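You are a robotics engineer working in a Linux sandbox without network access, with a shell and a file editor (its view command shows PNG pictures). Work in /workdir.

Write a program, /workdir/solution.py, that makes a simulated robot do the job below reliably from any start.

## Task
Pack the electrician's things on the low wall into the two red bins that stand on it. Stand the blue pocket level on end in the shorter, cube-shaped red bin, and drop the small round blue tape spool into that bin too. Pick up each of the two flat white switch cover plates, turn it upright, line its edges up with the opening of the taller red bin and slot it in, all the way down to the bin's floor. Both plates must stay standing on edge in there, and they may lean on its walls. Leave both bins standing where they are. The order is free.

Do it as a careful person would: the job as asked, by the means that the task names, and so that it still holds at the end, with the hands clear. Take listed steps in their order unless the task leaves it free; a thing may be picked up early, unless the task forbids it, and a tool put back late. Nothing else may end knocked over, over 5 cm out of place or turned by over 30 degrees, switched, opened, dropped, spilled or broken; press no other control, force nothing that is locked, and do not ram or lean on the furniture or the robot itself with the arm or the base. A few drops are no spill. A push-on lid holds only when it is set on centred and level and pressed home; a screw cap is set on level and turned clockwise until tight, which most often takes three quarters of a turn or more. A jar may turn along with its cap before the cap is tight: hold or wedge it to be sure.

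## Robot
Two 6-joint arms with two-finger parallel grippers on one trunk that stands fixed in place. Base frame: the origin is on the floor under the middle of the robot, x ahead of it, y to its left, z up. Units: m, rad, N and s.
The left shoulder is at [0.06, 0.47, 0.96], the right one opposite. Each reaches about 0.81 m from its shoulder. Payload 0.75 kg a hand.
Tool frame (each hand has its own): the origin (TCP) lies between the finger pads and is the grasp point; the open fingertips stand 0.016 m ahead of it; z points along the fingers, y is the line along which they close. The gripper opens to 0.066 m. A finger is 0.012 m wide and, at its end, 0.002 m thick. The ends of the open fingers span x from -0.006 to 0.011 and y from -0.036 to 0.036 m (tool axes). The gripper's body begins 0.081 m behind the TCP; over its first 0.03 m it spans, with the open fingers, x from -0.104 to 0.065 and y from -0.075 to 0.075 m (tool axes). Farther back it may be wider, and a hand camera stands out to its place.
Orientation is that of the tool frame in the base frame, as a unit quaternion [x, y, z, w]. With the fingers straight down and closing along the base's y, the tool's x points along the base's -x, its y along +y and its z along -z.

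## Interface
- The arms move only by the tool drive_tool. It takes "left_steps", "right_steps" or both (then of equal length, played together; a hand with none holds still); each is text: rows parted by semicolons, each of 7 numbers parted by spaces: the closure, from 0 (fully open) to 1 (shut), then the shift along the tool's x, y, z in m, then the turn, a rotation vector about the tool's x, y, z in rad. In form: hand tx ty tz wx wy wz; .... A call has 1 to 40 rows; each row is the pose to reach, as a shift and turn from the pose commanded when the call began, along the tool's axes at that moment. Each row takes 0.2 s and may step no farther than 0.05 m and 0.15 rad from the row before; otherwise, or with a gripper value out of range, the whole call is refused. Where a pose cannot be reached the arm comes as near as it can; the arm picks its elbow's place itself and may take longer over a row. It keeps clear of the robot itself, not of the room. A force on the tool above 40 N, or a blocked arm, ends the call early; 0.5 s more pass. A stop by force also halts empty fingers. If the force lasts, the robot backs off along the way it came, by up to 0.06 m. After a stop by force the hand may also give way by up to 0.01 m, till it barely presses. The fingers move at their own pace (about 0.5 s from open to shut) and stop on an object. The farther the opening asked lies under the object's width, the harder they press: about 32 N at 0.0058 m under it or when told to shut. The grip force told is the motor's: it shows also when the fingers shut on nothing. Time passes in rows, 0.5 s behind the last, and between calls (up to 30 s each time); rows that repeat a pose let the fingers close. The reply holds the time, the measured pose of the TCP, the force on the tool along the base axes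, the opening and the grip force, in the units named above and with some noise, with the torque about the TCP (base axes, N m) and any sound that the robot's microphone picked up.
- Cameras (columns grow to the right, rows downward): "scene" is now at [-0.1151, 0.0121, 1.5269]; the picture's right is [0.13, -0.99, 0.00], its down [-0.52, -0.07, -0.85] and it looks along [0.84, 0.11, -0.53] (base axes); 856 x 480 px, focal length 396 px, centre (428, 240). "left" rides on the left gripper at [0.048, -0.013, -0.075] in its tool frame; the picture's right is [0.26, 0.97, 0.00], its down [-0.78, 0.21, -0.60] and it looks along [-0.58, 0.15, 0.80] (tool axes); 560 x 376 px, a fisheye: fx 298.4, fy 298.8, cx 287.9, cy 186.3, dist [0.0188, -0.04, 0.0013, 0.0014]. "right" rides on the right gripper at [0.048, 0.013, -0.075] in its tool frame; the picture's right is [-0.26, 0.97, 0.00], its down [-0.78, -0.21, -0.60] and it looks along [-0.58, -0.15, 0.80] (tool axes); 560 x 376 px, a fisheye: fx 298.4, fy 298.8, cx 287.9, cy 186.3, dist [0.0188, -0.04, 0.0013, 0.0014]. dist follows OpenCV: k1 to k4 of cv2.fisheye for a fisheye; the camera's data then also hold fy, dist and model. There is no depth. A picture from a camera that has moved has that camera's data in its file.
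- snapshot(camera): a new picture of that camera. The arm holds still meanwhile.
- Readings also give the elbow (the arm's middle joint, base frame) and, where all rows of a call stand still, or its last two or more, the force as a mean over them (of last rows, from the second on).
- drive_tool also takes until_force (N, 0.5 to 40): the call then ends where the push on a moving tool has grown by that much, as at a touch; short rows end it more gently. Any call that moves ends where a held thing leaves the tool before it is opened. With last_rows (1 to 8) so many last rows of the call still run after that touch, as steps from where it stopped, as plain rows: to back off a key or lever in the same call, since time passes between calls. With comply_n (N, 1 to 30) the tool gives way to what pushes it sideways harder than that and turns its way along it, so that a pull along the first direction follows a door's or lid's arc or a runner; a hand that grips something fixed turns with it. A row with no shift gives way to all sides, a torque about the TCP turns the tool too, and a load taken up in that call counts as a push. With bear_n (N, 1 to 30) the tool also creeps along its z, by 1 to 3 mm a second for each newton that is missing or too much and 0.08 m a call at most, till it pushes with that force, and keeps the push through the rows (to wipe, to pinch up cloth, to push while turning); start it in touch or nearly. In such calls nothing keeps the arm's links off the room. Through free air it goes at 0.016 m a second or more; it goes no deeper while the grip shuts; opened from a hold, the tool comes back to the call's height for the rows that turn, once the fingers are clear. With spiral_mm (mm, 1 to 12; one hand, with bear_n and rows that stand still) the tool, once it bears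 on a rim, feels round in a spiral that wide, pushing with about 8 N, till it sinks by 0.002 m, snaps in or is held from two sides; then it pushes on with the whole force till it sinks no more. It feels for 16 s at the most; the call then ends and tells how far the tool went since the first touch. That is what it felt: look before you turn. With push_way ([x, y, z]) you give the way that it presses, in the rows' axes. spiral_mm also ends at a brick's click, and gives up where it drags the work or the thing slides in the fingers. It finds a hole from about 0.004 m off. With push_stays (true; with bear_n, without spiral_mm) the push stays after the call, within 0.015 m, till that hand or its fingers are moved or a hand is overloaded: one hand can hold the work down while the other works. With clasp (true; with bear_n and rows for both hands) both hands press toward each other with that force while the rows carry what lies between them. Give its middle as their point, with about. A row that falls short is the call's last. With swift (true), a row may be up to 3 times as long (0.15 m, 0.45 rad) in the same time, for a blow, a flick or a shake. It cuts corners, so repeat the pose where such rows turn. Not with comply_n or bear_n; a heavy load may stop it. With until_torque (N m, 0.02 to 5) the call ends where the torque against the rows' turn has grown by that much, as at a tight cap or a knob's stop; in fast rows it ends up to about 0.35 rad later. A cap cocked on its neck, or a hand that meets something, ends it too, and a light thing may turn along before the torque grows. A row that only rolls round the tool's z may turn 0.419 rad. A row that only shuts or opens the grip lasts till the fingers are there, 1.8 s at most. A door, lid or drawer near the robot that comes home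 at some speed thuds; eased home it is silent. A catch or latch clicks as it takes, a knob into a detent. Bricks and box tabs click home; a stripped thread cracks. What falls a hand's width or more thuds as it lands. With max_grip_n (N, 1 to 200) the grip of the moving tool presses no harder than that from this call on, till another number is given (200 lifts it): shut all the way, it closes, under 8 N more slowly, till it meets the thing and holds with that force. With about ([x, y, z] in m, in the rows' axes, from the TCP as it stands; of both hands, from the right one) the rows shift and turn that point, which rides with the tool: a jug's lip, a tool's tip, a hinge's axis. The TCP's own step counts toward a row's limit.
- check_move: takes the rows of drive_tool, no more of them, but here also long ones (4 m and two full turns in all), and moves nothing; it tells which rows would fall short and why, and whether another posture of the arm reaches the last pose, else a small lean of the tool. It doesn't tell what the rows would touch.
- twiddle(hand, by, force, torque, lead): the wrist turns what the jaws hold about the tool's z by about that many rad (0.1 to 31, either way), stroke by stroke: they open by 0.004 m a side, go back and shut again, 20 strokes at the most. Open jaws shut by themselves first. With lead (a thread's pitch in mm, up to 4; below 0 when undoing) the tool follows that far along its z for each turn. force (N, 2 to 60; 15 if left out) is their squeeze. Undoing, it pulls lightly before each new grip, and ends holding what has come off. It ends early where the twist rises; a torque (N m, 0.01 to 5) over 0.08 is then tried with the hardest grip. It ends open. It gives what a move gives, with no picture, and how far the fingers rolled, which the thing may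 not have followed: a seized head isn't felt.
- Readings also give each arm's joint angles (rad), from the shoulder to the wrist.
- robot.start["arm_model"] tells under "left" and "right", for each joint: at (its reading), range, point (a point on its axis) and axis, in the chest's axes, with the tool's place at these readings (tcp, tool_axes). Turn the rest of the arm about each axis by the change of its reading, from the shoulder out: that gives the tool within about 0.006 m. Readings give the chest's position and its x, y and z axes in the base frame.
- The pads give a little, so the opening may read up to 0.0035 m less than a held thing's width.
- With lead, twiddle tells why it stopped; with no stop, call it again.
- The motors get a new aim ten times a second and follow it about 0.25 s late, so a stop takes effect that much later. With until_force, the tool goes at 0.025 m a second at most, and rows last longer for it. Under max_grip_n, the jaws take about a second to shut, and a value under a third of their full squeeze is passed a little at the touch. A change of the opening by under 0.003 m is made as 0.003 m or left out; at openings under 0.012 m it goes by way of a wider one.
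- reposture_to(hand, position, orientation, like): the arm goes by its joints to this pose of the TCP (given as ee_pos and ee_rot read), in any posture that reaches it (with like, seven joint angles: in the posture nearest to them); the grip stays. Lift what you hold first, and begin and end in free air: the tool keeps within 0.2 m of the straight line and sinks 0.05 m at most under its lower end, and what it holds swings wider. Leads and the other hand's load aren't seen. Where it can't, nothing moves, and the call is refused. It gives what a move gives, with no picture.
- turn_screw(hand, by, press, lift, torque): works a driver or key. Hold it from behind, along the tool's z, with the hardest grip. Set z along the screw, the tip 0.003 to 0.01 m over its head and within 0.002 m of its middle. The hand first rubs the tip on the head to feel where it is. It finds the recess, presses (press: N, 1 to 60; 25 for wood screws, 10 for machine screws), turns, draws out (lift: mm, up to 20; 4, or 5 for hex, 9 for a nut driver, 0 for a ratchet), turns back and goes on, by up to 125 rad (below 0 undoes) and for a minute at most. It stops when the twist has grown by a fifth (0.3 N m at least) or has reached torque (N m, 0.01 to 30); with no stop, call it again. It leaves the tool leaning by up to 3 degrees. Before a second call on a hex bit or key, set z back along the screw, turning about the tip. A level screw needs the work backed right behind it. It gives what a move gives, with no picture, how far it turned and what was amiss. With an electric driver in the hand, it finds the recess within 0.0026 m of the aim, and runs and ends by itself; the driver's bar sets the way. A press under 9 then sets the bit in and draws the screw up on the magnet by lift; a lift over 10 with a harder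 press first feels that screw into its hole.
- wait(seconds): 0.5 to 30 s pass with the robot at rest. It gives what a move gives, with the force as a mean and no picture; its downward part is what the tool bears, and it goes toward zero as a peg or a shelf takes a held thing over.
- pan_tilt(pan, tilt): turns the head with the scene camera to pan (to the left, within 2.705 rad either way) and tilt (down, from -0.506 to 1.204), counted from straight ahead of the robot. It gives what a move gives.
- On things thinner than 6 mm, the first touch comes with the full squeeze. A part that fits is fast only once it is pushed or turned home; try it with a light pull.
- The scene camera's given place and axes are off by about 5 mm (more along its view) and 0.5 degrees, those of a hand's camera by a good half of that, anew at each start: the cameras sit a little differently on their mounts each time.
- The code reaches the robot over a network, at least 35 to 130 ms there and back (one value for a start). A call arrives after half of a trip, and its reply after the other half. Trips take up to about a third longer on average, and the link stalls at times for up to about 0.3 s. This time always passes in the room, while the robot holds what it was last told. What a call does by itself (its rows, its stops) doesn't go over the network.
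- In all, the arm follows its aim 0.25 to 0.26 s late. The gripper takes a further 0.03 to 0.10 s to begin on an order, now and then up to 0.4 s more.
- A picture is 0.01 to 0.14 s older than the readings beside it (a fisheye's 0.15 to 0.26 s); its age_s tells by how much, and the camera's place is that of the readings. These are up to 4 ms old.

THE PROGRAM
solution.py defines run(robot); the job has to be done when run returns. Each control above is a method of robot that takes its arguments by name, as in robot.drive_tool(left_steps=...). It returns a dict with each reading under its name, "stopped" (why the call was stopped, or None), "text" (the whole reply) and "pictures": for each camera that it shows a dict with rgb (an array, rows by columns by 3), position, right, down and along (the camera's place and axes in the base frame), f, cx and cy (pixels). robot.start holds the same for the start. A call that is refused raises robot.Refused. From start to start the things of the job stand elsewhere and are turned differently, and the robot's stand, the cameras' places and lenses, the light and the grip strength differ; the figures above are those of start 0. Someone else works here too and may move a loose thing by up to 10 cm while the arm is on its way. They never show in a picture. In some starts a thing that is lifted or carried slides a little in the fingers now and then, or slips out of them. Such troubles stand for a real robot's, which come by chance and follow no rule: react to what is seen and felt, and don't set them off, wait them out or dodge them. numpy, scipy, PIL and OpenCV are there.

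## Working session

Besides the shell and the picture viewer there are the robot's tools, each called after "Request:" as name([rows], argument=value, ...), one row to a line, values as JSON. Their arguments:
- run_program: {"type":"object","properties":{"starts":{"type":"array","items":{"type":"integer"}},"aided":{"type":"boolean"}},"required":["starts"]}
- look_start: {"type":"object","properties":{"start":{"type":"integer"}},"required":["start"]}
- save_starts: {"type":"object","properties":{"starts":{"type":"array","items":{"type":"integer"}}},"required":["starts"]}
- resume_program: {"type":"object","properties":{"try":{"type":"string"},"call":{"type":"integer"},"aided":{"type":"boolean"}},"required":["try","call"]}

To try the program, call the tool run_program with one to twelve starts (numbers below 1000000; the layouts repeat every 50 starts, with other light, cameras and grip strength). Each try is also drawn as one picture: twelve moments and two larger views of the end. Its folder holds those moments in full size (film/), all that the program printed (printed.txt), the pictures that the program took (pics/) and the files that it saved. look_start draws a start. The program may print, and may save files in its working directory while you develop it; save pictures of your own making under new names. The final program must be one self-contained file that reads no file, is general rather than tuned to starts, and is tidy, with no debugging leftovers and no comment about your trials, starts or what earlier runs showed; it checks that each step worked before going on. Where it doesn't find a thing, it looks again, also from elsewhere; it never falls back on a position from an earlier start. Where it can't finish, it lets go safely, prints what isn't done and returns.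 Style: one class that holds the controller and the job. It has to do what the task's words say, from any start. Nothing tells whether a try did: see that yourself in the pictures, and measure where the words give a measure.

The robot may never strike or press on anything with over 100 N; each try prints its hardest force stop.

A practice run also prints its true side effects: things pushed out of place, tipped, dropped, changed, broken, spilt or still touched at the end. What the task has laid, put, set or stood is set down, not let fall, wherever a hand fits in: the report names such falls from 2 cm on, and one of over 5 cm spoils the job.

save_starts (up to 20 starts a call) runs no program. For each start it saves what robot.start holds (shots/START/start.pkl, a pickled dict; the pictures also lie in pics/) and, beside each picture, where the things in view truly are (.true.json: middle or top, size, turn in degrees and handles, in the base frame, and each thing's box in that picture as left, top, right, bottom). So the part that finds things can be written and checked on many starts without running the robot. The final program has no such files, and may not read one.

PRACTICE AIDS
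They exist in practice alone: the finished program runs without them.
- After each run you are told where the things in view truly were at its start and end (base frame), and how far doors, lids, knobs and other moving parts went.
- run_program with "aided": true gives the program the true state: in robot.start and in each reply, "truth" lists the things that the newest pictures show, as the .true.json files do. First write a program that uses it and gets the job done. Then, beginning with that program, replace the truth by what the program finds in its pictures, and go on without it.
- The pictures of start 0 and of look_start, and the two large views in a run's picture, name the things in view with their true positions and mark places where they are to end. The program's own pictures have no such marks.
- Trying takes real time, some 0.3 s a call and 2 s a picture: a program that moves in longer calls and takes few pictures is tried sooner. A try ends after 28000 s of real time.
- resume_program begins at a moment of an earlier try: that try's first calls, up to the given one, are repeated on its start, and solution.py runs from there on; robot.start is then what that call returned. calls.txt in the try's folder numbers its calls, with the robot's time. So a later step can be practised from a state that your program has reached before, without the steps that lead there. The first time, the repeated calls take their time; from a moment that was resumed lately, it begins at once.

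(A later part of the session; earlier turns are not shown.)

```bash
cd /workdir/dev; cat p3_job.py
```

```text
    # ------------------------------------------------------------ planning

    def passage(self, hand, poses, gap, obstacles, needed, **notes):
        """Rates a path of the hand by its clearance and by the strain of the arm."""
        if not all(self.postures(hand, pose) for pose in poses):
            return None
        space = room(hand_model(hand, round(gap * 1000)), poses[::-1], obstacles, needed)
        entry = space > needed and self.entry(hand, poses)
        return entry and Record(hand=hand, poses=poses, gap=gap, clearance=space, q=entry.q, cost=entry.cost, **notes)

    def viewpoint(self, hand, target, slant, distance, swerve=0):
        """A posture whose camera looks down at a point from about that slant and distance."""
        obstacles, heading = self.obstacles(), heading_of(target - self.arms[hand].shoulder)
        model = hand_model(hand, round(FULL_GAP * 1000))

        def rate(choice, needed):
            turned, slanted, roll, away = choice
            pose = (frame(target) @ pointing(heading + turned * DEG, slanted * DEG, roll * DEG)
                    @ frame(-Z * away, Y * 25 * DEG) @ frame(-CAMERA))
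            entry = self.entry(hand, [pose])
            return entry and Record(q=entry.q, cost=entry.cost, clearance=room(model, [pose], obstacles, limit=0.05))

        best = best_of(choices(costs((swerve - 25, swerve, swerve + 25), 0.0002, swerve),
                               costs(range(slant, slant + 50, 8), 0.0005, slant),
                               costs((0, -90, 90, -150, 150), 0.00001),
                               costs((distance - 0.03, distance, distance + 0.04), 0.1, distance)), rate, 0.05, 0.02)
        if not best:
            raise Setback(f"the {hand} hand finds no place to look from")
        return best.q

    def toward(self, hand, pose):
        """The level direction from a shoulder to a pose."""
        return unit((pose[:3, 3] - self.arms[hand].shoulder) * [1, 1, 0])

    def stand_off(self, hand, pose, shift):
        """A shifted tool pose that leans toward the robot as far as the arm's reach needs."""
        back, arm = np.cross(self.toward(hand, pose), Z), self.arms[hand]
        for lean in range(0, 21, 4):
            moved = frame(pose[:3, 3] + shift, back * lean * DEG) @ frame(-pose[:3, 3]) @ pose
            if np.linalg.norm(moved[:3, 3] - moved[:3, 2] * arm.palm - arm.shoulder) < 0.965 * (arm.upper + arm.fore):
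                break
        return moved

    def plan_standing(self, hand, grip):
        """How to lower the level, held like this, into a far corner of the cube bin."""
        obstacles, (length, width, thick) = self.obstacles(self.level), self.level.model.size
        floor = self.cube.pose @ frame(Z * (BIN_FLOOR - self.cube.model.size[2] / 2))
        half = self.cube.model.size[0] / 2 - 0.005 - BIN_WALL - 0.005
        corners = {corner: 0.004 * (1 - unit(floor[:3, :2] @ corner) @ self.toward(hand, self.cube.pose))
                   for corner in itertools.product((-1, 1), repeat=2)}

        def rate(choice, needed):
            corner, turn = choice
            foot = np.abs(spin(Z, turn * DEG)[:2, :2]) @ [width / 2, thick / 2]
            stand = frame((*(corner * (half - foot)), length / 2 + BIN_FLOOR - self.cube.model.size[2] / 2)) @ hanging(turn * DEG)
            path = [frame(Z * height) @ stand for height in (0.11, 0.07, 0.03, 0)]
            poses = [self.cube.pose @ pose @ inverse(grip) for pose in path]
            return self.passage(hand, poses + [poses[-1] @ frame(-Z * 0.06)], width + 0.02, obstacles, needed, path=path)

        return best_of(choices(corners, {turn: 0.003 * (turn % 90 > 0) for turn in range(0, 360, 30)}), rate, 0.012, 0.003)

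    def plan_level(self, hand):
        """A grip across the level, toward the end that will be its top."""
        obstacles = self.obstacles(self.level, wall=False)
        wall = placed(WALL, frame(-Z * 0.008) @ self.wall.pose)
        obstacles, standing = joined([obstacles, wall]), {}

        def rate(choice, needed):
            end, cant, up, tilt, roll = choice
            hold = frame((-up, 0, 0.0002 * abs(cant) - 0.003)) @ pointing(0, tilt * DEG, roll * DEG) @ frame(-FINGERTIP)
            canted = spin(Z, end * DEG) @ spin(X, cant * DEG)
            grasp = self.level.pose @ canted @ hold
            pick = self.passage(hand, [self.stand_off(hand, grasp, -0.06 * grasp[:3, 2]), grasp], FULL_GAP, obstacles,
                                needed, end=spin(Z, end * DEG), hold=spin(X, cant * DEG) @ hold)
            if pick and choice[2:] not in standing:
                standing[choice[2:]] = self.plan_standing(hand, inverse(hold))
            if pick and standing[choice[2:]]:
                pick.cost += 0.012 - standing[choice[2:]].score
                return pick
            return None

        return best_of(choices({0: 0, 180: 0}, costs((0, -6, 6, -12, 12), 0.0003),
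                               costs((0.015, 0.025, 0.035, 0.045, 0.06), 0.1, 0.025),
                               costs((0, 15, 30, 45), 0.00005, 30), {0: 0, 180: 0.003}), rate, 0.012, 0.003)

    def plan_hoist(self, hand):
        """How to raise the level till it has room to turn: flat and along the wall, where it would stay if it fell."""
        arm, grip, obstacles = self.arms[hand], self.level.pose, self.obstacles()
        body = joined([hand_model(hand, 32), placed(self.level.model.body, grip)])
        start = self.tool_at(hand, arm.goal)
        middle = carried(start, grip[:3, 3])
        askew = wrapped(math.pi / 2 - heading_of(start[:3, :3] @ grip[:3, 0]), math.pi)
        aside = self.wall.pose[0, 3] + WALL_WIDTH / 2 - middle[0]
        rise = WALL_TOP + self.cube.model.size[2] + 0.04 - middle[2]

        def rate(choice, _):
            along, *shares = choice
            lined_up = [frame(middle + X * aside * share + Y * along, Z * askew * share) @ frame(-middle) @ start
                        for share in shares]
            poses = [self.stand_off(hand, pose, Z * rise * part) for pose, part in zip(lined_up, (0.25, 1))]
            path = subdivided([start, *poses], 0.016, 0.1)[1:]
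            return self.trace(hand, path, arm.goal) and Record(poses=poses, clearance=room(body, path, obstacles))

        return best_of(choices(costs((0, -0.02, 0.02), 0.03), costs((1, 0.5, 0), 0.002, 1), costs((1, 0.7, 0.4, 0), 0.006, 1)),
                       rate, 0.012, 0.003)

    def plan_spool(self, hand, lying, least=0.003):
        """A grip across the middle of the spool's upper flange, with the spool lying at a pose."""
        wall = placed(WALL, frame(-Z * 0.009) @ self.wall.pose)
        obstacles = joined([self.obstacles(self.spool, wall=False), wall])
        heading = heading_of(lying[:3, 3] - self.arms[hand].shoulder)

        def rate(choice, needed):
            swerve, tilt = choice
            grasp = (frame(lying[:3, 3] - Z * 0.001, Z * (heading + swerve * DEG))
                     @ frame(X * 0.007 * math.tan(tilt * DEG)) @ pointing(0, tilt * DEG) @ frame(-FINGERTIP))
            return self.passage(hand, [self.stand_off(hand, grasp, -0.05 * grasp[:3, 2]), grasp], FULL_GAP, obstacles, needed,
                                end=np.eye(4), hold=inverse(lying) @ grasp)

        return best_of(choices(costs(range(-75, 76, 15), 0.00003), costs((0, 10, 20, 30, 38, 45), 0.00008, 10)),
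                       rate, 0.01, least)

    def plan_laying(self, hand, insets, alongs, for_other=False):
        """How to lay the load flat on the wall, at the best of some places; if asked, within the other hand's reach."""
        load, things = self.held(hand), self.obstacles(wall=False)
        obstacles = joined([things, placed(WALL, frame(-Z * 0.009) @ self.wall.pose)])
        gap = min(FULL_GAP, self.reading[f"{hand}_finger_gap"] + 0.025)

        def rate(choice, needed):
            inset, along, swerve = choice
            spot = (self.wall.pose[0, 3] + inset, along, WALL_TOP + load.model.size[2] / 2)
            lying = frame(spot, Z * swerve * DEG) @ frame(turn=turn_of(load.lay_at))
            down = lying @ inverse(load.pose)
            poses = [self.stand_off(hand, down, Z * 0.04), down, self.stand_off(hand, down, -0.045 * down[:3, 2])]
            plan = self.passage(hand, poses, gap, obstacles, needed,
                                path=[inverse(self.wall.pose) @ pose @ load.pose for pose in poses[:2]])
            pickup = plan and (self.plan_spool(other_hand(hand), frame(spot), needed) if for_other else plan)
            if pickup:
                plan.clearance = min(plan.clearance, pickup.clearance, room(load.model.body, [lying], things))
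                plan.cost += pickup.cost
            return pickup and plan

        return best_of(choices(insets, alongs, costs(range(-45, 46, 15), 0.00002)), rate, 0.008, 0.002)

    def plan_carry(self, hand):
        """Where to bring the spool, low along the wall, before it rises to the cube bin's rim."""
        arm, grip, obstacles = self.arms[hand], self.spool.pose, self.obstacles()
        body = joined([hand_model(hand, 52), placed(self.spool.model.body, grip)])
        beside = self.place(self.spool)[1, 3] - self.cube.pose[1, 3]

        def rate(choice, _):
            away, swerve = choice
            spot = np.array([self.wall.pose[0, 3] + WALL_WIDTH / 2, self.cube.pose[1, 3] + math.copysign(away, beside),
                             WALL_TOP + 0.04])
            turn = pointing(heading_of(spot - arm.shoulder) + swerve * DEG, math.acos(min(1.0, abs(grip[2, 2]))))
            pose = frame(spot - turn[:3, :3] @ grip[:3, 3]) @ turn
            q = self.posture(hand, pose, arm.goal)
            return q is not None and Record(q=q, clearance=room(body, [pose], obstacles, limit=0.03), cost=self.strain(hand, q))

        aways = costs([away for away in (0.12, 0.14, 0.16, 0.19) if away < abs(beside) - 0.04], 0.1)
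        return best_of(choices(aways, costs(range(-45, 46, 15), 0.00003)), rate, 0.03, 0.012)

    def plan_drop(self, hand):
        """How to bring the spool as far down into the cube bin as the fingers fit, beside the level."""
        obstacles, grip = self.obstacles(), self.spool.pose
        held_tilt = math.acos(min(1.0, abs(grip[2, 2]))) / DEG
        rim = self.cube.pose[:3, 3] + Z * self.cube.model.size[2] / 2
        away = unit((rim - self.level.pose[:3, 3]) * [1, 1, 0]) if self.level.packed else np.zeros(3)
        heading = heading_of(self.toward(hand, self.cube.pose))

        def rate(choice, needed):
            swerve, tilt, aside, depth = choice
            spot = rim + away * aside - Z * depth
            turn = pointing(heading + swerve * DEG, tilt * DEG)
            poses = [frame(spot + Z * up - turn[:3, :3] @ grip[:3, 3]) @ turn for up in (depth + 0.035, 0.015, 0)]
            plan = self.passage(hand, poses, 0.06, obstacles, needed, path=[inverse(self.cube.pose) @ pose @ grip for pose in poses])
            if plan:
                fall = [frame(spot), frame((*spot[:2], WALL_TOP + 0.03))]
                plan.clearance = min(plan.clearance, room(self.spool.model.body, fall, obstacles) + 0.002)
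            return plan

        return best_of(choices(costs(range(-60, 61, 15), 0.00001), costs((0, 10, 20, 30, 40), 0.00004, held_tilt),
                               costs((0.004, 0.009, 0.014, 0.019), 0.05, 0.014),
                               costs((0.03, 0.022, 0.014, 0.006, -0.002, -0.012), 0.15, 0.03)), rate, 0.006, 0.002)

    @staticmethod
    def plate_holds():
        """The tool on a plate's end, turned in its plane and with the camera looking along it; each with a cost.

        A grip beyond the middle lets the fingers deeper into the bin, one before it lengthens the reach.
        """
        holds = []
        for angle, beyond, depth, cost in ((0, 0, 0.015, 0), (15, 0.008, 0.015, 0.0003), (30, 0.016, 0.015, 0.0006),
                                           (45, 0.024, 0.015, 0.0009), (60, 0.024, 0.015, 0.0012), (55, 0, 0.013, 0.002),
                                           (55, -0.018, 0.012, 0.003), (70, -0.018, 0.012, 0.004)):
            tip = frame((depth - MODELS["plate"].size[0] / 2, beyond, 0))
            holds.append((cost, tip @ pointing(angle * DEG, math.pi / 2, math.pi / 2) @ frame(-FINGERTIP)))
        return holds

    def slotted(self, turn, aside, height=0.0, lean=0.0):
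        """A plate on edge in the tall bin, in the bin's frame: turned, set aside, raised and leaning."""
        foot = frame(Z * (BIN_FLOOR - self.tall.model.size[2] / 2), Z * turn) @ frame(Y * aside, -X * lean)
        return foot @ frame(Z * (height + MODELS["plate"].size[0] / 2)) @ hanging(0)

    def plan_slotting(self, hand, plate, holds):
        """How to lower a plate into the tall bin, for the best of some holds (each with its cost).

        The plate is let go upright and near the middle, where its foot won't skid whichever
        wall it may come to lean on. On the way in it keeps well clear of the other plate,
        and it leans toward the robot as far as the reach needs.
        """
        tall, length = self.tall, plate.model.size[0]
        depth = tall.model.size[2] - BIN_FLOOR
        back = tall.pose[:3, :3].T @ np.cross(self.toward(hand, tall.pose), Z)
        obstacles, walls = self.obstacles(plate), placed(tall.model.body, tall.pose)
        first = next((other for other in self.plates if other.packed), None)
        taken = first and placed(solid(first.model.skins[0] * [1, 1.3, 1]), first.pose)
        landing = 0.03 if first and slant_of(first.pose) > 30 * DEG else 0.005

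        def on_the_way(turn, aside, drop, tip, height):
            share = min(1.0, (height - drop) / (depth - drop))
            if first:
                beside = carried(spin(Z, -turn) @ first.inside, X * length / 2)[1]
                aside += share * (math.copysign(0.019, aside - beside) - aside)
            tip *= DEG * share ** 1.7
            pose = self.slotted(turn, aside, height + 0.035 * math.sin(tip))
            pivot = carried(pose, X * (length - np.clip(depth - height, 0, length)) / 2)
            return frame(pivot, back * tip) @ frame(-pivot) @ pose

        def plate_room(pose):
            """The room to the walls, which may guide the plate deep in the bin, and to the other plate."""
            body = placed(plate.model.body, tall.pose @ pose)
            return (clearance(body, walls, 0.02) + 0.0035 * ramp(pose[2, 3], 0.06, 0.01),
                    clearance(body, taken, 0.02) if first else 0.02)

        def way_in(hold, stand, drop, tip, needed):
            path = [on_the_way(*stand, drop, tip, height) for height in (depth + 0.014, *np.linspace(depth - 0.012, drop, 5))]
            plan = self.passage(hand, [tall.pose @ pose @ hold for pose in path], PLATE_GAP, obstacles, needed,
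                                path=path, hold=hold, stand=stand, choice=(np.round(stand, 3), drop, tip))
            if plan:
                plan.clearance = min(plan.clearance, *footings[stand], np.min([plate_room(pose) for pose in path[:-1]]))
                plan.cost += tip * 0.00003
            return plan

        def rate(choice, needed):
            stand, k, drop = choice
            last = tall.pose @ self.slotted(*stand, drop) @ holds[k][1]
            if min(footings[stand]) <= needed or not self.passage(hand, [last], PLATE_GAP, obstacles, needed):
                return None
            return best_of([(tip * 0.00003, tip) for tip in (0, 8, 16, 24, 32)],
                           partial(way_in, holds[k][1], stand, drop), 0.005, needed)

        turns = {(quarters * 90 + skew) * DEG: 0.003 * (quarters % 2) + 0.00003 * skew ** 2
                 for quarters, skew in itertools.product(range(4), (0, -4, 4, -7, 7))
                 if spin(Z, quarters * math.pi / 2)[:3, 0] @ np.cross(Z, back) > -0.5}
        asides = costs(np.arange(-0.028, 0.029, 0.002), 0.3) if first else {-0.003: 0, 0.003: 0}
        footings = {stand: plate_room(self.slotted(*stand, landing)) for stand in itertools.product(turns, asides)}
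        stands = {stand: cost + max(0, 0.0065 - footings[stand][1]) for cost, stand in choices(turns, asides)
                  if min(footings[stand]) > 0.0015}
        drops = {drop: 0.1 * drop + 4 * drop ** 2 for drop in (0.001, 0.006, 0.011, 0.016, 0.021, 0.026, 0.032, 0.038, 0.044)
                 if drop > landing - 0.01}
        return best_of(choices(stands, dict(enumerate(cost for cost, _ in holds)), drops), rate, 0.005, 0.0015)

    def beside_bin(self, hand, slotting, headings):
        """A posture like the first one of a slotting, but low over the wall beside the bin, at the best of some headings."""
        start, obstacles = slotting.poses[0], self.obstacles()
        middle = inverse(slotting.hold)[:3, 3]

        def rate(choice, _):
            away, height, heading = choice
            spot = (self.wall.pose[0, 3] + WALL_WIDTH / 2, self.tall.pose[1, 3] - away, WALL_TOP + height)
            turn = (heading - 90) * DEG - heading_of(start[:3, 1])
            pose = frame(spot, Z * turn) @ frame(turn=turn_of(start)) @ frame(-middle)
            q = self.posture(hand, pose, slotting.q)
            return q is not None and Record(q=q, clearance=room(hand_model(hand, round(PLATE_GAP * 1000)), [pose], obstacles, limit=0.04),
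                                            cost=0.002 * np.abs(q - slotting.q)[3:].sum() + self.strain(hand, q))

        best = best_of(choices(costs((0.15, 0.18, 0.21), 0.1, 0.21), costs((0.105, 0.14, 0.2), 0.1, 0.105), headings),
                       rate, 0.04, 0.01)
        if not best:
            raise Setback(f"the {hand} hand finds no room beside the tall bin")
        return best.q

    def plan_pickup(self, hand, plate, lying, hold, needed=0.004):
        """How to pinch a plate, lying at a pose, by an end that stands out over the wall's edge."""
        obstacles, plans = self.obstacles(plate), []
        for end in (spin(Z, 0), spin(Z, math.pi), spin(X, math.pi), spin(Y, math.pi)):
            grasp = frame(Z * 0.001) @ lying @ end @ hold
            if grasp[0, 2] > 0.4 and grasp[0, 3] < self.wall.pose[0, 3]:
                before = grasp @ frame(-Z * 0.045)
                plans.append(self.passage(hand, [frame(Z * 0.04) @ before, before, grasp], 0.036, obstacles, needed,
                                          end=end, hold=hold))
        return max(filter(None, plans), key=lambda plan: min(plan.clearance, 0.008) - plan.cost, default=None)

    def plan_stroke(self, hand, plate, start, finish, needed=0.002):
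        """How to set both fingertips on a plate to slide it from one pose to another."""
        obstacles, turn = self.obstacles(plate, wall=False), apart(start, finish)[1]
        half = plate.model.size / 2

        def rate(choice, needed):
            skew, gap, along, flip, tilt = choice
            touch = frame((along, 0, half[2]), Z * (skew + flip) * DEG)
            if np.any(np.abs(carried(touch, np.outer((-gap / 2, gap / 2), Y))[:, :2]) > half[:2] - 0.009):
                return None
            hold = touch @ pointing(0, tilt * DEG) @ frame(-FINGERTIP - X * 0.005 * (tilt > 0))
            poses = [between(start, finish, share) @ hold for share in (0, 0.5, 1)]
            above = [self.stand_off(hand, pose, Z * 0.04) for pose in poses[::2]]
            return self.passage(hand, [above[0], *poses, above[1]], gap, obstacles, needed, hold=hold)

        return best_of(choices(costs((90, 70, 110, 50, 130, 25, 155, 0), 0.00002, 90), {FULL_GAP: 0, 0.044: 0.001 + 0.004 * turn},
                               costs((0, -0.012, 0.012, -0.025, 0.025), 0.1), {0: 0, 180: 0},
                               costs((0, 15, 30, 42), 0.00005)), rate, 0.01, needed)

    def plan_sliding(self, hand, plate, hold):
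        """The first of the strokes that bring a plate to where it can be pinched."""
        obstacles, start = self.obstacles(plate, wall=False), plate.pose
        yaw, (x, y, z) = heading_of(start[:3, 0]), start[:3, 3]
        cramped = min(0.0, clearance(placed(plate.model.body, start), obstacles) - 0.005)

        @lru_cache(maxsize=None)
        def pickup(inset, shift, heading):
            return self.plan_pickup(hand, plate, frame((self.wall.pose[0, 3] + inset, y + shift, z), Z * heading * DEG), hold)

        @lru_cache(maxsize=None)
        def stroke(a, b):
            return self.plan_stroke(hand, plate, frame((*a[:2], z), Z * a[2]), frame((*b[:2], z), Z * b[2]))

        def rate(choice, needed):
            inset, shift, heading, way, shift_first = choice
            turn = wrapped(heading * DEG - yaw, math.pi)
            turn -= way * math.copysign(math.pi, turn)
            goal = np.array([self.wall.pose[0, 3] + inset, y + shift, yaw + turn])
            stops = [np.array([x, y, yaw])] + [np.array([(x + goal[0]) / 2, y + shift, yaw])] * shift_first
            stops += list(np.linspace(stops[-1], goal, math.ceil(abs(turn) / (42 * DEG) + 1e-6) + 1)[1:])
            poses = [frame((*stop[:2], z), Z * stop[2]) for stop in stops]
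            plan = pickup(inset, shift, heading)
            if not plan or plan.clearance <= needed:
                return None
            sweep = room(plate.model.body, subdivided(poses, 0.012, 0.15)[1:], obstacles, limit=0.01)
            space = min(plan.clearance, 0.0075 + (sweep - cramped / 2) / 2)
            strokes = []
            for a, b in zip(stops, stops[1:]):
                strokes.append(space > needed and stroke(tuple(a.round(4)), tuple(b.round(4))))
                if not strokes[-1]:
                    return None
                space = min(space, strokes[-1].clearance)
            return Record(**{**vars(strokes[0]), "clearance": space, "cost": plan.cost}, finish=poses[1])

        candidates = choices({0.026: 0, 0.022: 0.0007, 0.018: 0.002}, costs((0, -0.008, 0.008, -0.016, 0.016, -0.03, 0.03, -0.05, 0.05), 0.03),
                             {heading: 0 for heading in range(-50, 51, 10)}, {0: 0, 1: 0}, {0: 0, 1: 0.001})
        turns = {(heading, way): abs(way * math.pi - abs(wrapped(heading * DEG - yaw, math.pi)))
                 for heading in range(-50, 51, 10) for way in (0, 1)}
        return best_of([(cost + 0.0015 * turns[choice[2:4]], choice) for cost, choice in candidates], rate, 0.01, 0.003)
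```

```bash
cd /workdir/dev; sed -n 1,290p p4_exec.py
```

```text
    # ------------------------------------------------------------ keeping track of things

    def park(self, hand):
        if np.abs(self.parking(hand) - self.arms[hand].goal).max() > 0.2:
            self.travel(hand, self.parking(hand))

    def loose(self):
        return [thing for thing in self.things.values() if thing.model and not thing.holder and not thing.packed]

    def survey(self):
        """Finds the things that aren't where they were thought to be: with the head, then with the hands."""
        missing = self.loose()
        for thing in missing:
            if thing.pose is not None:
                thing.was_at = thing.pose
        for pan, tilt in HEAD_TURNS:
            self.order("pan_tilt", pan=pan, tilt=tilt)
            view = self.take("scene")
            if self.wall.pose is None:
                self.find_wall(view)
            report = self.fit(view).report
            missing = self.find(view, [thing for thing in missing if thing.pose is None or (
                report[thing.name].worst < 0.4 if report[thing.name].shown > 12 else thing.missed)])
            if all(thing.searches > 1 for thing in missing):
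                break
        if (pan, tilt) != HEAD_TURNS[0]:
            self.order("pan_tilt", pan=HEAD_TURNS[0][0], tilt=HEAD_TURNS[0][1])
        self.fence_off()
        for hand in HANDS:
            self.search(hand, [thing for thing in missing if thing.pose is None and thing.searches < 2])
        for thing in self.loose():
            thing.searches = 0 if thing.pose is not None else thing.searches + 1
            if thing.pose is not None and thing.was_at is not None:
                if thing.model.colour == "red":
                    self.carry_contents(thing)
                if thing.missed and apart(thing.pose, thing.was_at)[0] < 0.008:
                    thing.least -= 0.05
                    if thing.missed in HANDS and not self.held(thing.missed):
                        self.distrust(thing.missed)
            thing.missed = None
        self.fence_off()

    def search(self, hand, missing):
        """Looks along the wall for things with a hand's camera."""
        if not missing or self.held(hand):
            return
        for share in (0.9, 0.5, 0.1):
            spot = carried(self.wall.pose, np.array([WALL_WIDTH / 2, share * self.arms[hand].shoulder[1], 0]))
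            with suppress(Setback):
                self.travel(hand, self.viewpoint(hand, spot, 15, 0.33))
                missing = self.find(self.take(hand), missing)
            if not missing:
                break
        self.park(hand)

    def carry_contents(self, vessel):
        """What is packed goes along with a bin that has been found anew."""
        period = math.pi if vessel is self.tall else math.pi / 2
        turn = heading_of(vessel.pose[:3, 0]) - heading_of(vessel.was_at[:3, 0])
        vessel.pose = vessel.pose @ spin(Z, wrapped(turn, period) - turn)
        for thing in self.plates if vessel is self.tall else [self.level]:
            if thing.packed:
                self.stow(thing, thing.inside)

    def stow(self, thing, inside):
        """Notes where a thing stands in its bin."""
        thing.packed, thing.inside = True, inside
        self.put(thing, self.bin_for(thing).pose @ inside, [0] * 6)

    def bin_for(self, thing):
        return self.cube if thing.model.colour == "blue" else self.tall

    def play(self, thing):
        """How far a thing may have shifted and turned unnoticed: in the fingers, or on the wall."""
        if thing.holder:
            return [0.005, 0.0007, 0.005, 1 * DEG, 6 * DEG, 1 * DEG]
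        return [0.007, 0.007, 0, 0, 0, 5 * DEG]

    def reconsider(self, view, thing, seen):
        """Starts a thing afresh if it fits the picture clearly better nearby; tells whether it does."""
        pose, covariance = thing.pose, self.covariance.copy()
        if thing.holder:
            guesses = [pose @ frame(X * shift) for shift in (-0.015, 0.015, -0.035, 0.035)]
            widest = 6 if thing is self.level else 2
            guesses += [spin(Y, k * 16 * DEG) @ pose for k in range(-widest, widest + 1) if k]
        else:
            guesses = [frame(0.015 * way) @ pose for way in (X, -X, Y, -Y)]
        best = self.choose(view, thing, [pose, *guesses], self.play(thing))
        if best.worst > 0.65 and best.match * best.shown > 1.15 * seen.match * seen.shown:
            return True
        thing.pose, self.covariance = pose, covariance
        return False

    def confirm(self, camera, *things, trusting=False):
        return self.bear_out(self.take(camera), things, trusting)

    def bear_out(self, view, things, trusting=False):
        """Makes sure by a picture that the things are about where they are thought to be."""
        for thing in things:
            if thing.holder and not self.gripping(thing.holder):
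                raise Setback(f"the {thing.name} has slipped out of the fingers")
            if thing.holder:
                self.blur(thing.slot, np.multiply(self.play(thing), 0.2))
        report = self.fit(view).report
        for thing in things:
            seen = report[thing.name]
            if seen.shown < 13 or thing.holder and (trusting or thing is self.spool):
                continue
            if seen.worst > (0.6 if thing.holder else thing.least) or self.reconsider(view, thing, seen):
                continue
            if not thing.holder:
                thing.missed = view.camera
                raise Setback(f"the {thing.name} isn't where it was")
            if view.camera == thing.holder and seen.worst < 0.4 and seen.match < 0.6:
                seen = self.fit(self.take("scene")).report[thing.name]
                if seen.worst < 0.6 or seen.shown < 13:
                    raise Setback(f"the {thing.name} has turned in the fingers")
        return self.absorb(view)

    def gripping(self, hand):
        return self.reading[f"{hand}_finger_gap"] > 0.002

    def peer(self, hand, vessel):
        """Looks into a bin from above; gives the picture with a grid of rays through the opening."""
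        self.set_gap(hand, FULL_GAP)
        self.travel(hand, self.viewpoint(hand, vessel.pose[:3, 3] + Z * 0.04, 0, 0.18))
        view = self.confirm(hand, vessel)
        camera, steps = self.poses_in(view, self.state)[0], np.linspace(-0.46, 0.46, 80)
        spots = carried(vessel.pose, np.array(list(itertools.product(steps, steps, [0.5]))) * vessel.model.size)
        pixels = project(view.lens, camera, spots).reshape(len(steps), len(steps), 2)
        return Record(view=view, eye=camera[:3, 3], rays=unit(spots - camera[:3, 3]),
                      free=sampled(view.free, pixels) > 0.99, rgb=sampled(cv2.blur(view.image, (2, 2)), pixels))

    def calibrate(self, hand, *things):
        """Looks at things from two sides, which tells how far the arm is off its readings."""
        arm = self.arms[hand]
        if arm.calibrated:
            return
        middle = np.mean([thing.pose[:3, 3] for thing in things], axis=0)
        self.set_gap(hand, FULL_GAP)
        self.travel(hand, self.viewpoint(hand, middle, 30, 0.28, -10 * arm.side))
        self.look(hand)
        self.travel(hand, self.viewpoint(hand, middle, 5, 0.24, 15 * arm.side))
        view = self.take(hand)
        if any(thing is self.tall for thing in things):
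            self.choose(view, self.tall, [self.tall.pose, self.tall.pose @ spin(Z, math.pi / 2)], self.play(self.tall))
        self.bear_out(view, things)
        arm.calibrated = True

    def take_turn(self, hand):
        """Gets the other arm out of the way."""
        self.park(other_hand(hand))

    # ------------------------------------------------------------ picking up and setting down

    def arrive(self, hand, make_plan, *things, second_look=False):
        """Goes to the start of a plan, and plans again till a look from there bears the plan out."""
        for _ in range(4):
            plan = make_plan()
            if not plan:
                raise Setback(f"the {hand} hand finds no way to reach the {things[0].name}")
            before = [thing.pose for thing in things]
            if not self.held(hand) and self.arms[hand].gap != plan.gap:
                self.set_gap(hand, plan.gap)
            self.travel(hand, plan.q)
            self.confirm(hand, *things)
            if second_look:
                self.confirm("scene", things[-1])
            changes = np.array([apart(pose, thing.pose) for pose, thing in zip(before, things)])
            if np.all(changes < (0.005, 4 * DEG)):
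                plan.relative = [inverse(before[0]) @ pose for pose in plan.poses]
                return plan
        raise Setback(f"the {things[0].name} doesn't stay put")

    def back_out(self, hand):
        """Leaves a tight place by the way noted for it; if that is out of reach, upward from the shoulder."""
        arm = self.arms[hand]
        if arm.way_out and not self.trace(hand, subdivided([self.tool_at(hand, arm.goal), *arm.way_out], 0.016, 0.1), arm.goal):
            arm.way_out = [self.tool_at(hand, arm.goal - [0, lift, 0, 0, 0, 0]) for lift in (0.04, 0.08, 0.12)]
        while arm.way_out:
            self.follow(hand, arm.way_out[:1], 0.06)
            del arm.way_out[0]

    def pick(self, hand, thing, make_plan):
        """Takes hold of a thing by a plan, looking on the way in, and lifts it."""
        camera = "scene" if thing.model is MODELS["plate"] else hand
        plan = self.arrive(hand, make_plan, thing, second_look=camera != hand)
        *approach, grasp = plan.relative
        self.arms[hand].way_out, thing.touched = plan.poses[-2::-1], True
        for stops, speed in (([*approach, between(approach[-1], grasp, 0.55)], 0.08), ([grasp], 0.04)):
            before = thing.pose
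            self.follow(hand, [thing.pose @ stop for stop in stops], speed)
            self.confirm(camera, thing)
            if apart(before, thing.pose)[0] > 0.005:
                raise Setback(f"the {thing.name} has shifted")
        self.settle(hand, 0.003)
        for force in thing.model.squeezes:
            with suppress(Setback):  # A slide from the spool's flange onto its core stops the call.
                self.set_gap(hand, 0, max_grip_n=force)
        if not thing.model.grips[0] < self.reading[f"{hand}_finger_gap"] < thing.model.grips[1]:
            self.set_gap(hand, plan.gap)
            raise Setback(f"the fingers didn't close on the {thing.name}")
        thing.lay_at = thing.pose @ plan.end
        self.put(thing, self.seated(thing, inverse(self.tool(hand)) @ thing.lay_at),
                 [0.002, 0.0005, 0.002, 1 * DEG, 3 * DEG, 1 * DEG], hand)
        self.arms[hand].way_out = []
        self.follow(hand, [self.stand_off(hand, self.tool(hand), Z * 0.035)], 0.05)
        self.confirm(camera, thing)

    def seated(self, thing, pose):
        """A thing's pose in the hand once the fingers have squared it and centred it."""
        faces = pose[:3, 2 if thing.model is MODELS["plate"] else 1]
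        if thing is self.spool:
            faces = unit(Y - pose[1, 2] * pose[:3, 2])
        squared = frame(turn=np.cross(faces * np.sign(faces[1]), Y)) @ pose
        return frame(-Y * squared[1, 3]) @ squared

    def lower(self, hand, target, path, looks=(), feel=0.0):
        """Takes the load along a path in a target's frame, looking before some of its stops.

        With feel it goes up to that much further, till the arm falls behind its aim because
        the load stands. An arm that stays behind well before the end has met something.
        """
        load, arm, end = self.held(hand), self.arms[hand], path[-1][2, 3]
        if feel:
            path = path[:-1] + [frame(Z * height) @ path[-1] for height in np.arange(0.012, -feel - 0.001, -0.004)]
        for k, stop in enumerate(path):
            if k in looks:
                self.confirm(hand, target, load, trusting=load is not self.level)
            arm.way_out.insert(0, self.tool_at(hand, arm.goal))
            goal = target.pose @ stop @ inverse(load.pose)
            self.follow(hand, [goal], 0.05)
            if stop[2, 3] > end + 0.01:
                self.settle(hand, 0.0038)
            behind = self.tool(hand)[2, 3] - goal[2, 3]
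            left = behind + stop[2, 3] - end
            if behind > 0.007:
                self.follow(hand, [frame(Z * (behind - 0.003)) @ goal], 0.05)
                if left > 0.025:
                    raise Setback(f"the {load.name} has met something on its way down")
            if behind > 0.0038 and left < 0.025:
                return

    def release(self, hand, gap):
        """Opens the fingers; the load is then a thing of the room again."""
        load = self.held(hand)
        pose = self.place(load)
        self.set_gap(hand, gap)
        self.put(load, pose, [0.003] * 3 + [2 * DEG] * 3)
        return load

    def put_in(self, hand, plan, looks, feel=0.0):
        """Lowers the load into a bin and lets go. One that slips out on the way down is looked for in the bin, too."""
        try:
            self.lower(hand, self.bin_for(self.held(hand)), plan.path, looks, feel)
        except Setback:
            if self.gripping(hand):
                raise
        self.stow(self.release(hand, plan.gap), plan.path[-1])

    def lay_down(self, hand, *places, **options):
        """Lays the load on the wall, at the best of some places."""
        load = self.held(hand)
        plan = self.arrive(hand, lambda: self.plan_laying(hand, *places, **options), load)
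        self.lower(hand, self.wall, plan.path)
        self.release(hand, plan.gap)
        spot = (*load.pose[:2, 3], WALL_TOP + load.model.size[2] / 2)
        self.put(load, frame(spot, Z * heading_of(load.pose[:3, 0])), self.play(load))
        self.arms[hand].way_out = plan.poses[-1:]
        self.back_out(hand)
        self.confirm(hand, load)

    def put_back(self, hand):
        """Lays a load that can't be packed now down about where it was picked up."""
        x, y = self.held(hand).lay_at[:2, 3]
        self.lay_down(hand, costs((0.022, 0.03, 0.042, 0.056, 0.07), 0.05, x - self.wall.pose[0, 3]),
                      costs(y + np.array([0, -0.015, 0.015, -0.04, 0.04, -0.08, 0.08]), 0.05, y))

    # ------------------------------------------------------------ the level and the spool

    def pack_level(self):
        hand, level, cube = "left", self.level, self.cube
        self.take_turn(hand)
        if not level.packed:
            self.calibrate(hand, level, cube)
            if not level.holder:
                if level.touched:
                    self.find_side(hand)
                self.pick(hand, level, lambda: self.plan_level(hand))
```

```bash
cd /workdir/dev; sed -n 290,570p p4_exec.py; cat p5_run.py
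```

```text
                self.pick(hand, level, lambda: self.plan_level(hand))
                if hoist := self.plan_hoist(hand):
                    self.follow(hand, hoist.poses, 0.1)
            plan = self.arrive(hand, lambda: self.plan_standing(hand, level.pose), cube, level, second_look=True)
            self.put_in(hand, plan, (2, 3), feel=0.016)
            self.arms[hand].way_out = [self.stand_off(hand, self.tool(hand), -0.06 * self.tool(hand)[:3, 2])]
            self.back_out(hand)
        self.find_standing(self.peer(hand, cube).view)

    def find_side(self, hand):
        """Finds out which of its sides the level lies on, once it has been handled."""
        level, found = self.level, []
        x, y, heading = *level.pose[:2, 3], heading_of(level.pose[:3, 0])
        self.travel(hand, self.viewpoint(hand, level.pose[:3, 3], 5, 0.2))
        view = self.take(hand)
        for level.model in MODELS["level"], MODELS["level on its side"]:
            lying = frame((x, y, WALL_TOP + level.model.size[2] / 2), Z * heading)
            found.append((self.trial(view, level, lying, self.play(level)), level.model))
        best, level.model = max(found, key=lambda pair: pair[0].score)
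        self.put(level, best.pose, self.play(level))
        self.absorb(view)

    def find_standing(self, view):
        """Makes sure that the level is in the cube bin, and finds out how it stands there."""
        level, cube, spread = self.level, self.cube, [0.003, 0.003, 0.001] + [3 * DEG] * 3
        stood, length = cube.pose @ level.inside, level.model.size[0]
        if self.choose(view, level, [stood], spread).match < 0.5:
            foot = np.array([*carried(stood, X * length / 2)[:2], WALL_TOP + BIN_FLOOR])
            guesses = [stood]
            for heading, roll in itertools.product(np.arange(0, 360, 20) * DEG, (0, math.pi / 2)):
                way, spot = cube.pose[:3, :2].T @ spin(Z, heading)[:3, 0], carried(inverse(cube.pose), foot)[:2]
                reach = np.min((cube.model.size[:2] / 2 - 0.016 - spot * np.sign(way)) / (np.abs(way) + 1e-6))
                guesses.append(frame(foot, Z * heading) @ spin(Y, math.atan2(reach, cube.model.size[2]))
                               @ frame(Z * length / 2) @ hanging(roll))
            if self.choose(view, level, guesses, spread).match < 0.4:
                level.packed, level.pose = False, None
                raise Setback("the level isn't seen in the cube bin")
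        level.inside = inverse(cube.pose) @ level.pose

    def relay_spool(self):
        """The right hand moves the spool to where the left one reaches it."""
        hand, spool = "right", self.spool
        self.take_turn(hand)
        self.calibrate(hand, *[thing for thing in (self.tall, spool) if thing.pose is not None and not thing.holder])
        if not spool.holder:
            self.pick(hand, spool, lambda: self.plan_spool(hand, spool.pose))
        self.lay_down(hand, costs((0.04, 0.055), 0.05, 0.055), costs(np.arange(-0.04, 0.13, 0.02), 0.01, 0.06),
                      for_other=True)

    def pack_spool(self):
        hand, spool, cube = "left", self.spool, self.cube
        if spool.holder == "right" or not (spool.holder or spool.packed or self.plan_spool(hand, spool.pose)):
            self.relay_spool()
        self.take_turn(hand)
        if not spool.packed:
            self.calibrate(hand, cube)
            if not spool.holder:
                self.pick(hand, spool, lambda: self.plan_spool(hand, spool.pose))
                if carry := self.plan_carry(hand):
                    self.travel(hand, carry.q)
            self.put_in(hand, self.arrive(hand, lambda: self.plan_drop(hand), cube, spool), (2,))
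            spool.pose = None
            self.back_out(hand)
        inside = self.peer(hand, cube)
        if self.level.packed:
            self.find_standing(inside.view)
            beside = np.isinf(first_hit(placed(self.level.model.body, self.level.pose), inside.eye, inside.rays, 0.004))
            inside.free &= beside.reshape(inside.free.shape)
        if np.mean(inside.free & (tinge("blue", cv2.blur(inside.rgb, (3, 3))) > 0)) < 0.012:
            spool.packed = False
            raise Setback("the spool isn't seen in the cube bin")

    # ------------------------------------------------------------ the plates

    def stroke(self, hand, plate, hold):
        """Slides a plate under two fingertips, one stroke of the way to where it can be pinched."""
        plan = self.arrive(hand, lambda: self.plan_sliding(hand, plate, hold), plate)
        self.arms[hand].way_out = plan.poses[:1]
        self.follow(hand, [frame(Z * 0.008) @ plate.pose @ plan.hold])
        self.confirm(hand, plate)
        self.follow(hand, [frame(-Z * 0.004) @ plate.pose @ plan.hold], 0.025)
        self.confirm(hand, plate)
        start, grip = plate.pose, inverse(plate.pose) @ self.tool(hand)
        grip = frame((*grip[:2, 3], plan.hold[2, 3] - 0.004)) @ frame(turn=turn_of(grip))
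        self.arms[hand].way_out = [self.stand_off(hand, plan.finish @ grip, Z * 0.044)]
        self.follow(hand, [between(start, plan.finish, share) @ grip for share in np.linspace(0, 1, 6)[1:]], 0.05)
        self.back_out(hand)
        view = self.take(hand)
        guesses = [frame(plan.finish[:3, 3], turn_of(between(start, plan.finish, share))) for share in (1, 0.8, 0.55)]
        if self.choose(view, plate, guesses + [start], self.play(plate)).worst < 0.5:
            plate.missed = hand
            raise Setback(f"the {plate.name} didn't slide as planned")
        self.absorb(view)

    def fetch_plate(self, hand, plate):
        """Slides a plate's end out over the wall's edge and pinches it there."""
        slotting = self.plan_slotting(hand, plate, self.plate_holds())
        if not slotting:
            raise Setback(f"no way found to slot the {plate.name} in")
        for _ in range(8):
            if self.plan_pickup(hand, plate, plate.pose, slotting.hold):
                return self.pick(hand, plate, lambda: self.plan_pickup(hand, plate, plate.pose, slotting.hold, 0.002))
            self.stroke(hand, plate, slotting.hold)
        raise Setback(f"the {plate.name} doesn't get to the wall's edge")

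    def turn_upright(self, hand, plate):
        """Turns a plate upright well beside its bin. If it has shifted in the fingers, the head finds out how."""
        slotting = self.plan_slotting(hand, plate, [(0, inverse(plate.pose))])
        if not slotting:
            self.put_back(hand)
            raise Setback(f"the {plate.name} can't be slotted in as it is held")
        self.travel(hand, self.beside_bin(hand, slotting, costs(range(-60, 106, 15), 0.00002, 15)))
        view = self.take(hand)
        self.blur(plate.slot, np.multiply(self.play(plate), 0.2))
        if not self.gripping(hand) or self.fit(view).report[plate.name].worst > 0.6:
            self.bear_out(view, [plate])
            return
        guesses = [spin(Y, angle * DEG) @ frame(Z * out) @ plate.pose for angle in range(-96, 97, 16) for out in (0, 0.01)]
        for heading in (55, 80, 30):
            self.travel(hand, self.beside_bin(hand, slotting, costs((heading - 12, heading, heading + 12), 0.0003, heading)))
            view, before = self.take("scene"), plate.pose
            seen = self.choose(view, plate, guesses, self.play(plate))
            if seen.worst > 0.6 and seen.shown > 20:
                self.absorb(view)
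                return
            plate.pose = before

    def pack_plate(self, plate):
        hand, tall = "right", self.tall
        self.take_turn(hand)
        if not plate.packed:
            self.calibrate(hand, tall, plate)
            if not plate.holder:
                self.fetch_plate(hand, plate)
            self.turn_upright(hand, plate)
            plan = self.arrive(hand, lambda: self.plan_slotting(hand, plate, [(0, inverse(plate.pose))]), tall, plate,
                               second_look=True)
            self.put_in(hand, plan, (2, 4))
            plate.stand = plan.stand
            above = self.stand_off(hand, self.tool(hand), Z * 0.055)
            self.arms[hand].way_out = [above, self.stand_off(hand, above, Z * 0.01 - 0.04 * self.toward(hand, above))]
            self.back_out(hand)
        self.find_slotted(self.peer(hand, tall), plate)

    def find_slotted(self, inside, plate):
        """Makes sure that a plate is in the tall bin, and finds out how it has come to rest.

        Its likely poses are drawn and compared with what the picture shows beyond the plate before it.
        """
        tall, half, (turn, aside) = self.tall, plate.model.size / 2, plate.stand
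        earlier = [other.inside for other in self.plates if other.packed and other is not plate]
        walls = first_hit(placed(tall.model.body, tall.pose), inside.eye, inside.rays)
        top = abs(spin(Z, turn)[:2, 1] @ tall.model.size[:2]) / 2 - BIN_WALL - 1.3 * half[2]

        def detail(picture):
            picture = picture.reshape(inside.free.shape)
            return ((cv2.GaussianBlur(picture, None, 0.8) - cv2.GaussianBlur(picture, None, 4)) * inside.free).ravel()

        def drawn(poses):
            """How plates would look: fading downward, with a dark slot, and with a light or a dark top edge."""
            pictures, nearest = np.zeros((2, len(walls))), walls
            for pose in poses:
                hit = first_hit(placed(plate.model.body, tall.pose @ pose), inside.eye, inside.rays)
                spots = carried(inverse(tall.pose @ pose), inside.eye + np.minimum(hit, 1)[:, None] * inside.rays)
                slot = np.all(np.abs(spots[:, :2]) < (0.008, 0.004), axis=1)
                shades = 1 - np.outer((0, 0.7), spots[:, 0] < 0.0001 - half[0])
                pictures = np.where(hit < nearest, (0.62 - 7 * spots[:, 0] - 1.3 * slot) * shades, pictures)
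                nearest = np.minimum(nearest, hit)
            return np.array([detail(picture) for picture in pictures])

        def resting(foot, side, skew, layer):
            tilt = abs(side) * math.asin((side * (top - 2.1 * half[2] * layer) - foot) / (2 * half[0]))
            return self.slotted(turn + skew * DEG, foot, lean=tilt)

        known = drawn(earlier)
        explain = np.linalg.pinv(known)

        def novel(details):
            return unit(details - details @ explain @ known)

        seen = novel(detail(np.sqrt(inside.rgb[..., 1])))
        ways = costs((-3, 0, 3), 0.002), costs(range(len(earlier) + 1), 0)
        outcomes = choices(costs(aside + np.linspace(-0.015, 0.015, 13), 3, aside), costs((-1, 0, 1), 0.04), *ways)
        for side in (-1, 1):
            outcomes += choices({side * (0.004 - top): 0.03, side * (0.009 - top): 0.03}, {side: 0}, *ways)
        poses = [(cost, resting(*choice)) for cost, choice in outcomes]
        score, best = max(((np.max(novel(drawn([*earlier, pose])) @ seen) - cost, pose) for cost, pose in poses
                           if all(apart(pose, other)[0] > 0.004 for other in earlier)), key=lambda pair: pair[0])
        rgb = cv2.blur(inside.rgb, (3, 3))
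        if score < 0.11 or np.mean(inside.free & (rgb[..., 1] > 0.55 * (rgb[..., 0] + 5))) < 0.02:
            plate.packed, plate.pose = False, None
            raise Setback(f"the {plate.name} isn't seen in the tall bin")
        self.stow(plate, best)

    # ------------------------------------------------------------ the job

    def prepare(self):
        for hand in HANDS:
            self.swing(hand, self.parking(hand))
            self.sight_fingers(hand)
        self.survey()

    def recover(self):
        """Gets the hands out of tight places and finds out where the things are."""
        self.order("wait", seconds=1.0)
        for hand in HANDS:
            load = self.held(hand)
            if load and not self.gripping(hand):
                load.pose = load.holder = None
            if self.held(hand) and not self.arms[hand].way_out:
                self.arms[hand].way_out = [self.stand_off(hand, self.tool(hand), Z * 0.02)]
            self.back_out(hand)
            if not self.held(hand):
                if self.arms[hand].gap == 0:
                    self.set_gap(hand, FULL_GAP)
                self.park(hand)
        self.survey()
        if any(self.held(hand) and self.bin_for(self.held(hand)).pose is None for hand in HANDS):
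            self.clear_hands()
            self.survey()

    def persist(self, step, tries):
        """Tries a step till it works, looking at everything afresh after each setback."""
        for _ in range(tries):
            try:
                if self.upset and self.wall.pose is not None:
                    self.recover()
                self.upset = False
                step()
                return
            except (Setback, self.robot.Refused) as setback:
                print(f"Setback: {setback}")
                self.upset = True

    def pack(self, thing):
        for needed in (self.bin_for(thing), thing):
            if needed.pose is None and not needed.packed:
                raise Setback(f"the {needed.name} isn't found")
        if thing is self.level:
            self.pack_level()
        elif thing is self.spool:
            self.pack_spool()
        else:
            self.pack_plate(thing)
        thing.done = True

    def empty_hands(self):
        for hand in HANDS:
            if self.held(hand):
                self.put_back(hand)

    def clear_hands(self):
        self.empty_hands()
        for hand in HANDS:
            self.park(hand)

    def work(self):
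        """The level goes in before the spool, which would lie in its way; the plate nearer to its bin before the other."""
        self.persist(self.prepare, 3)
        for last_round in (False, True):
            plates = sorted(self.plates, key=lambda plate: math.inf if plate.pose is None else -plate.pose[1, 3])
            for thing in (self.level, self.spool, *plates):
                if not thing.done and (thing is not self.spool or self.level.done or last_round):
                    self.persist(partial(self.pack, thing), 5)
                    self.persist(self.empty_hands, 3)
        self.persist(self.clear_hands, 3)
        for thing in (self.level, self.spool, *self.plates):
            if not (thing.done and thing.packed):
                print(f"Not done: the {thing.name} isn't packed.")
            elif thing is not self.spool and slant_of(thing.pose) > 30 * DEG:
                print(f"The {thing.name} is in its bin, but has come to lean by over 30 degrees.")


def run(robot):
    Packer(robot).work()
```

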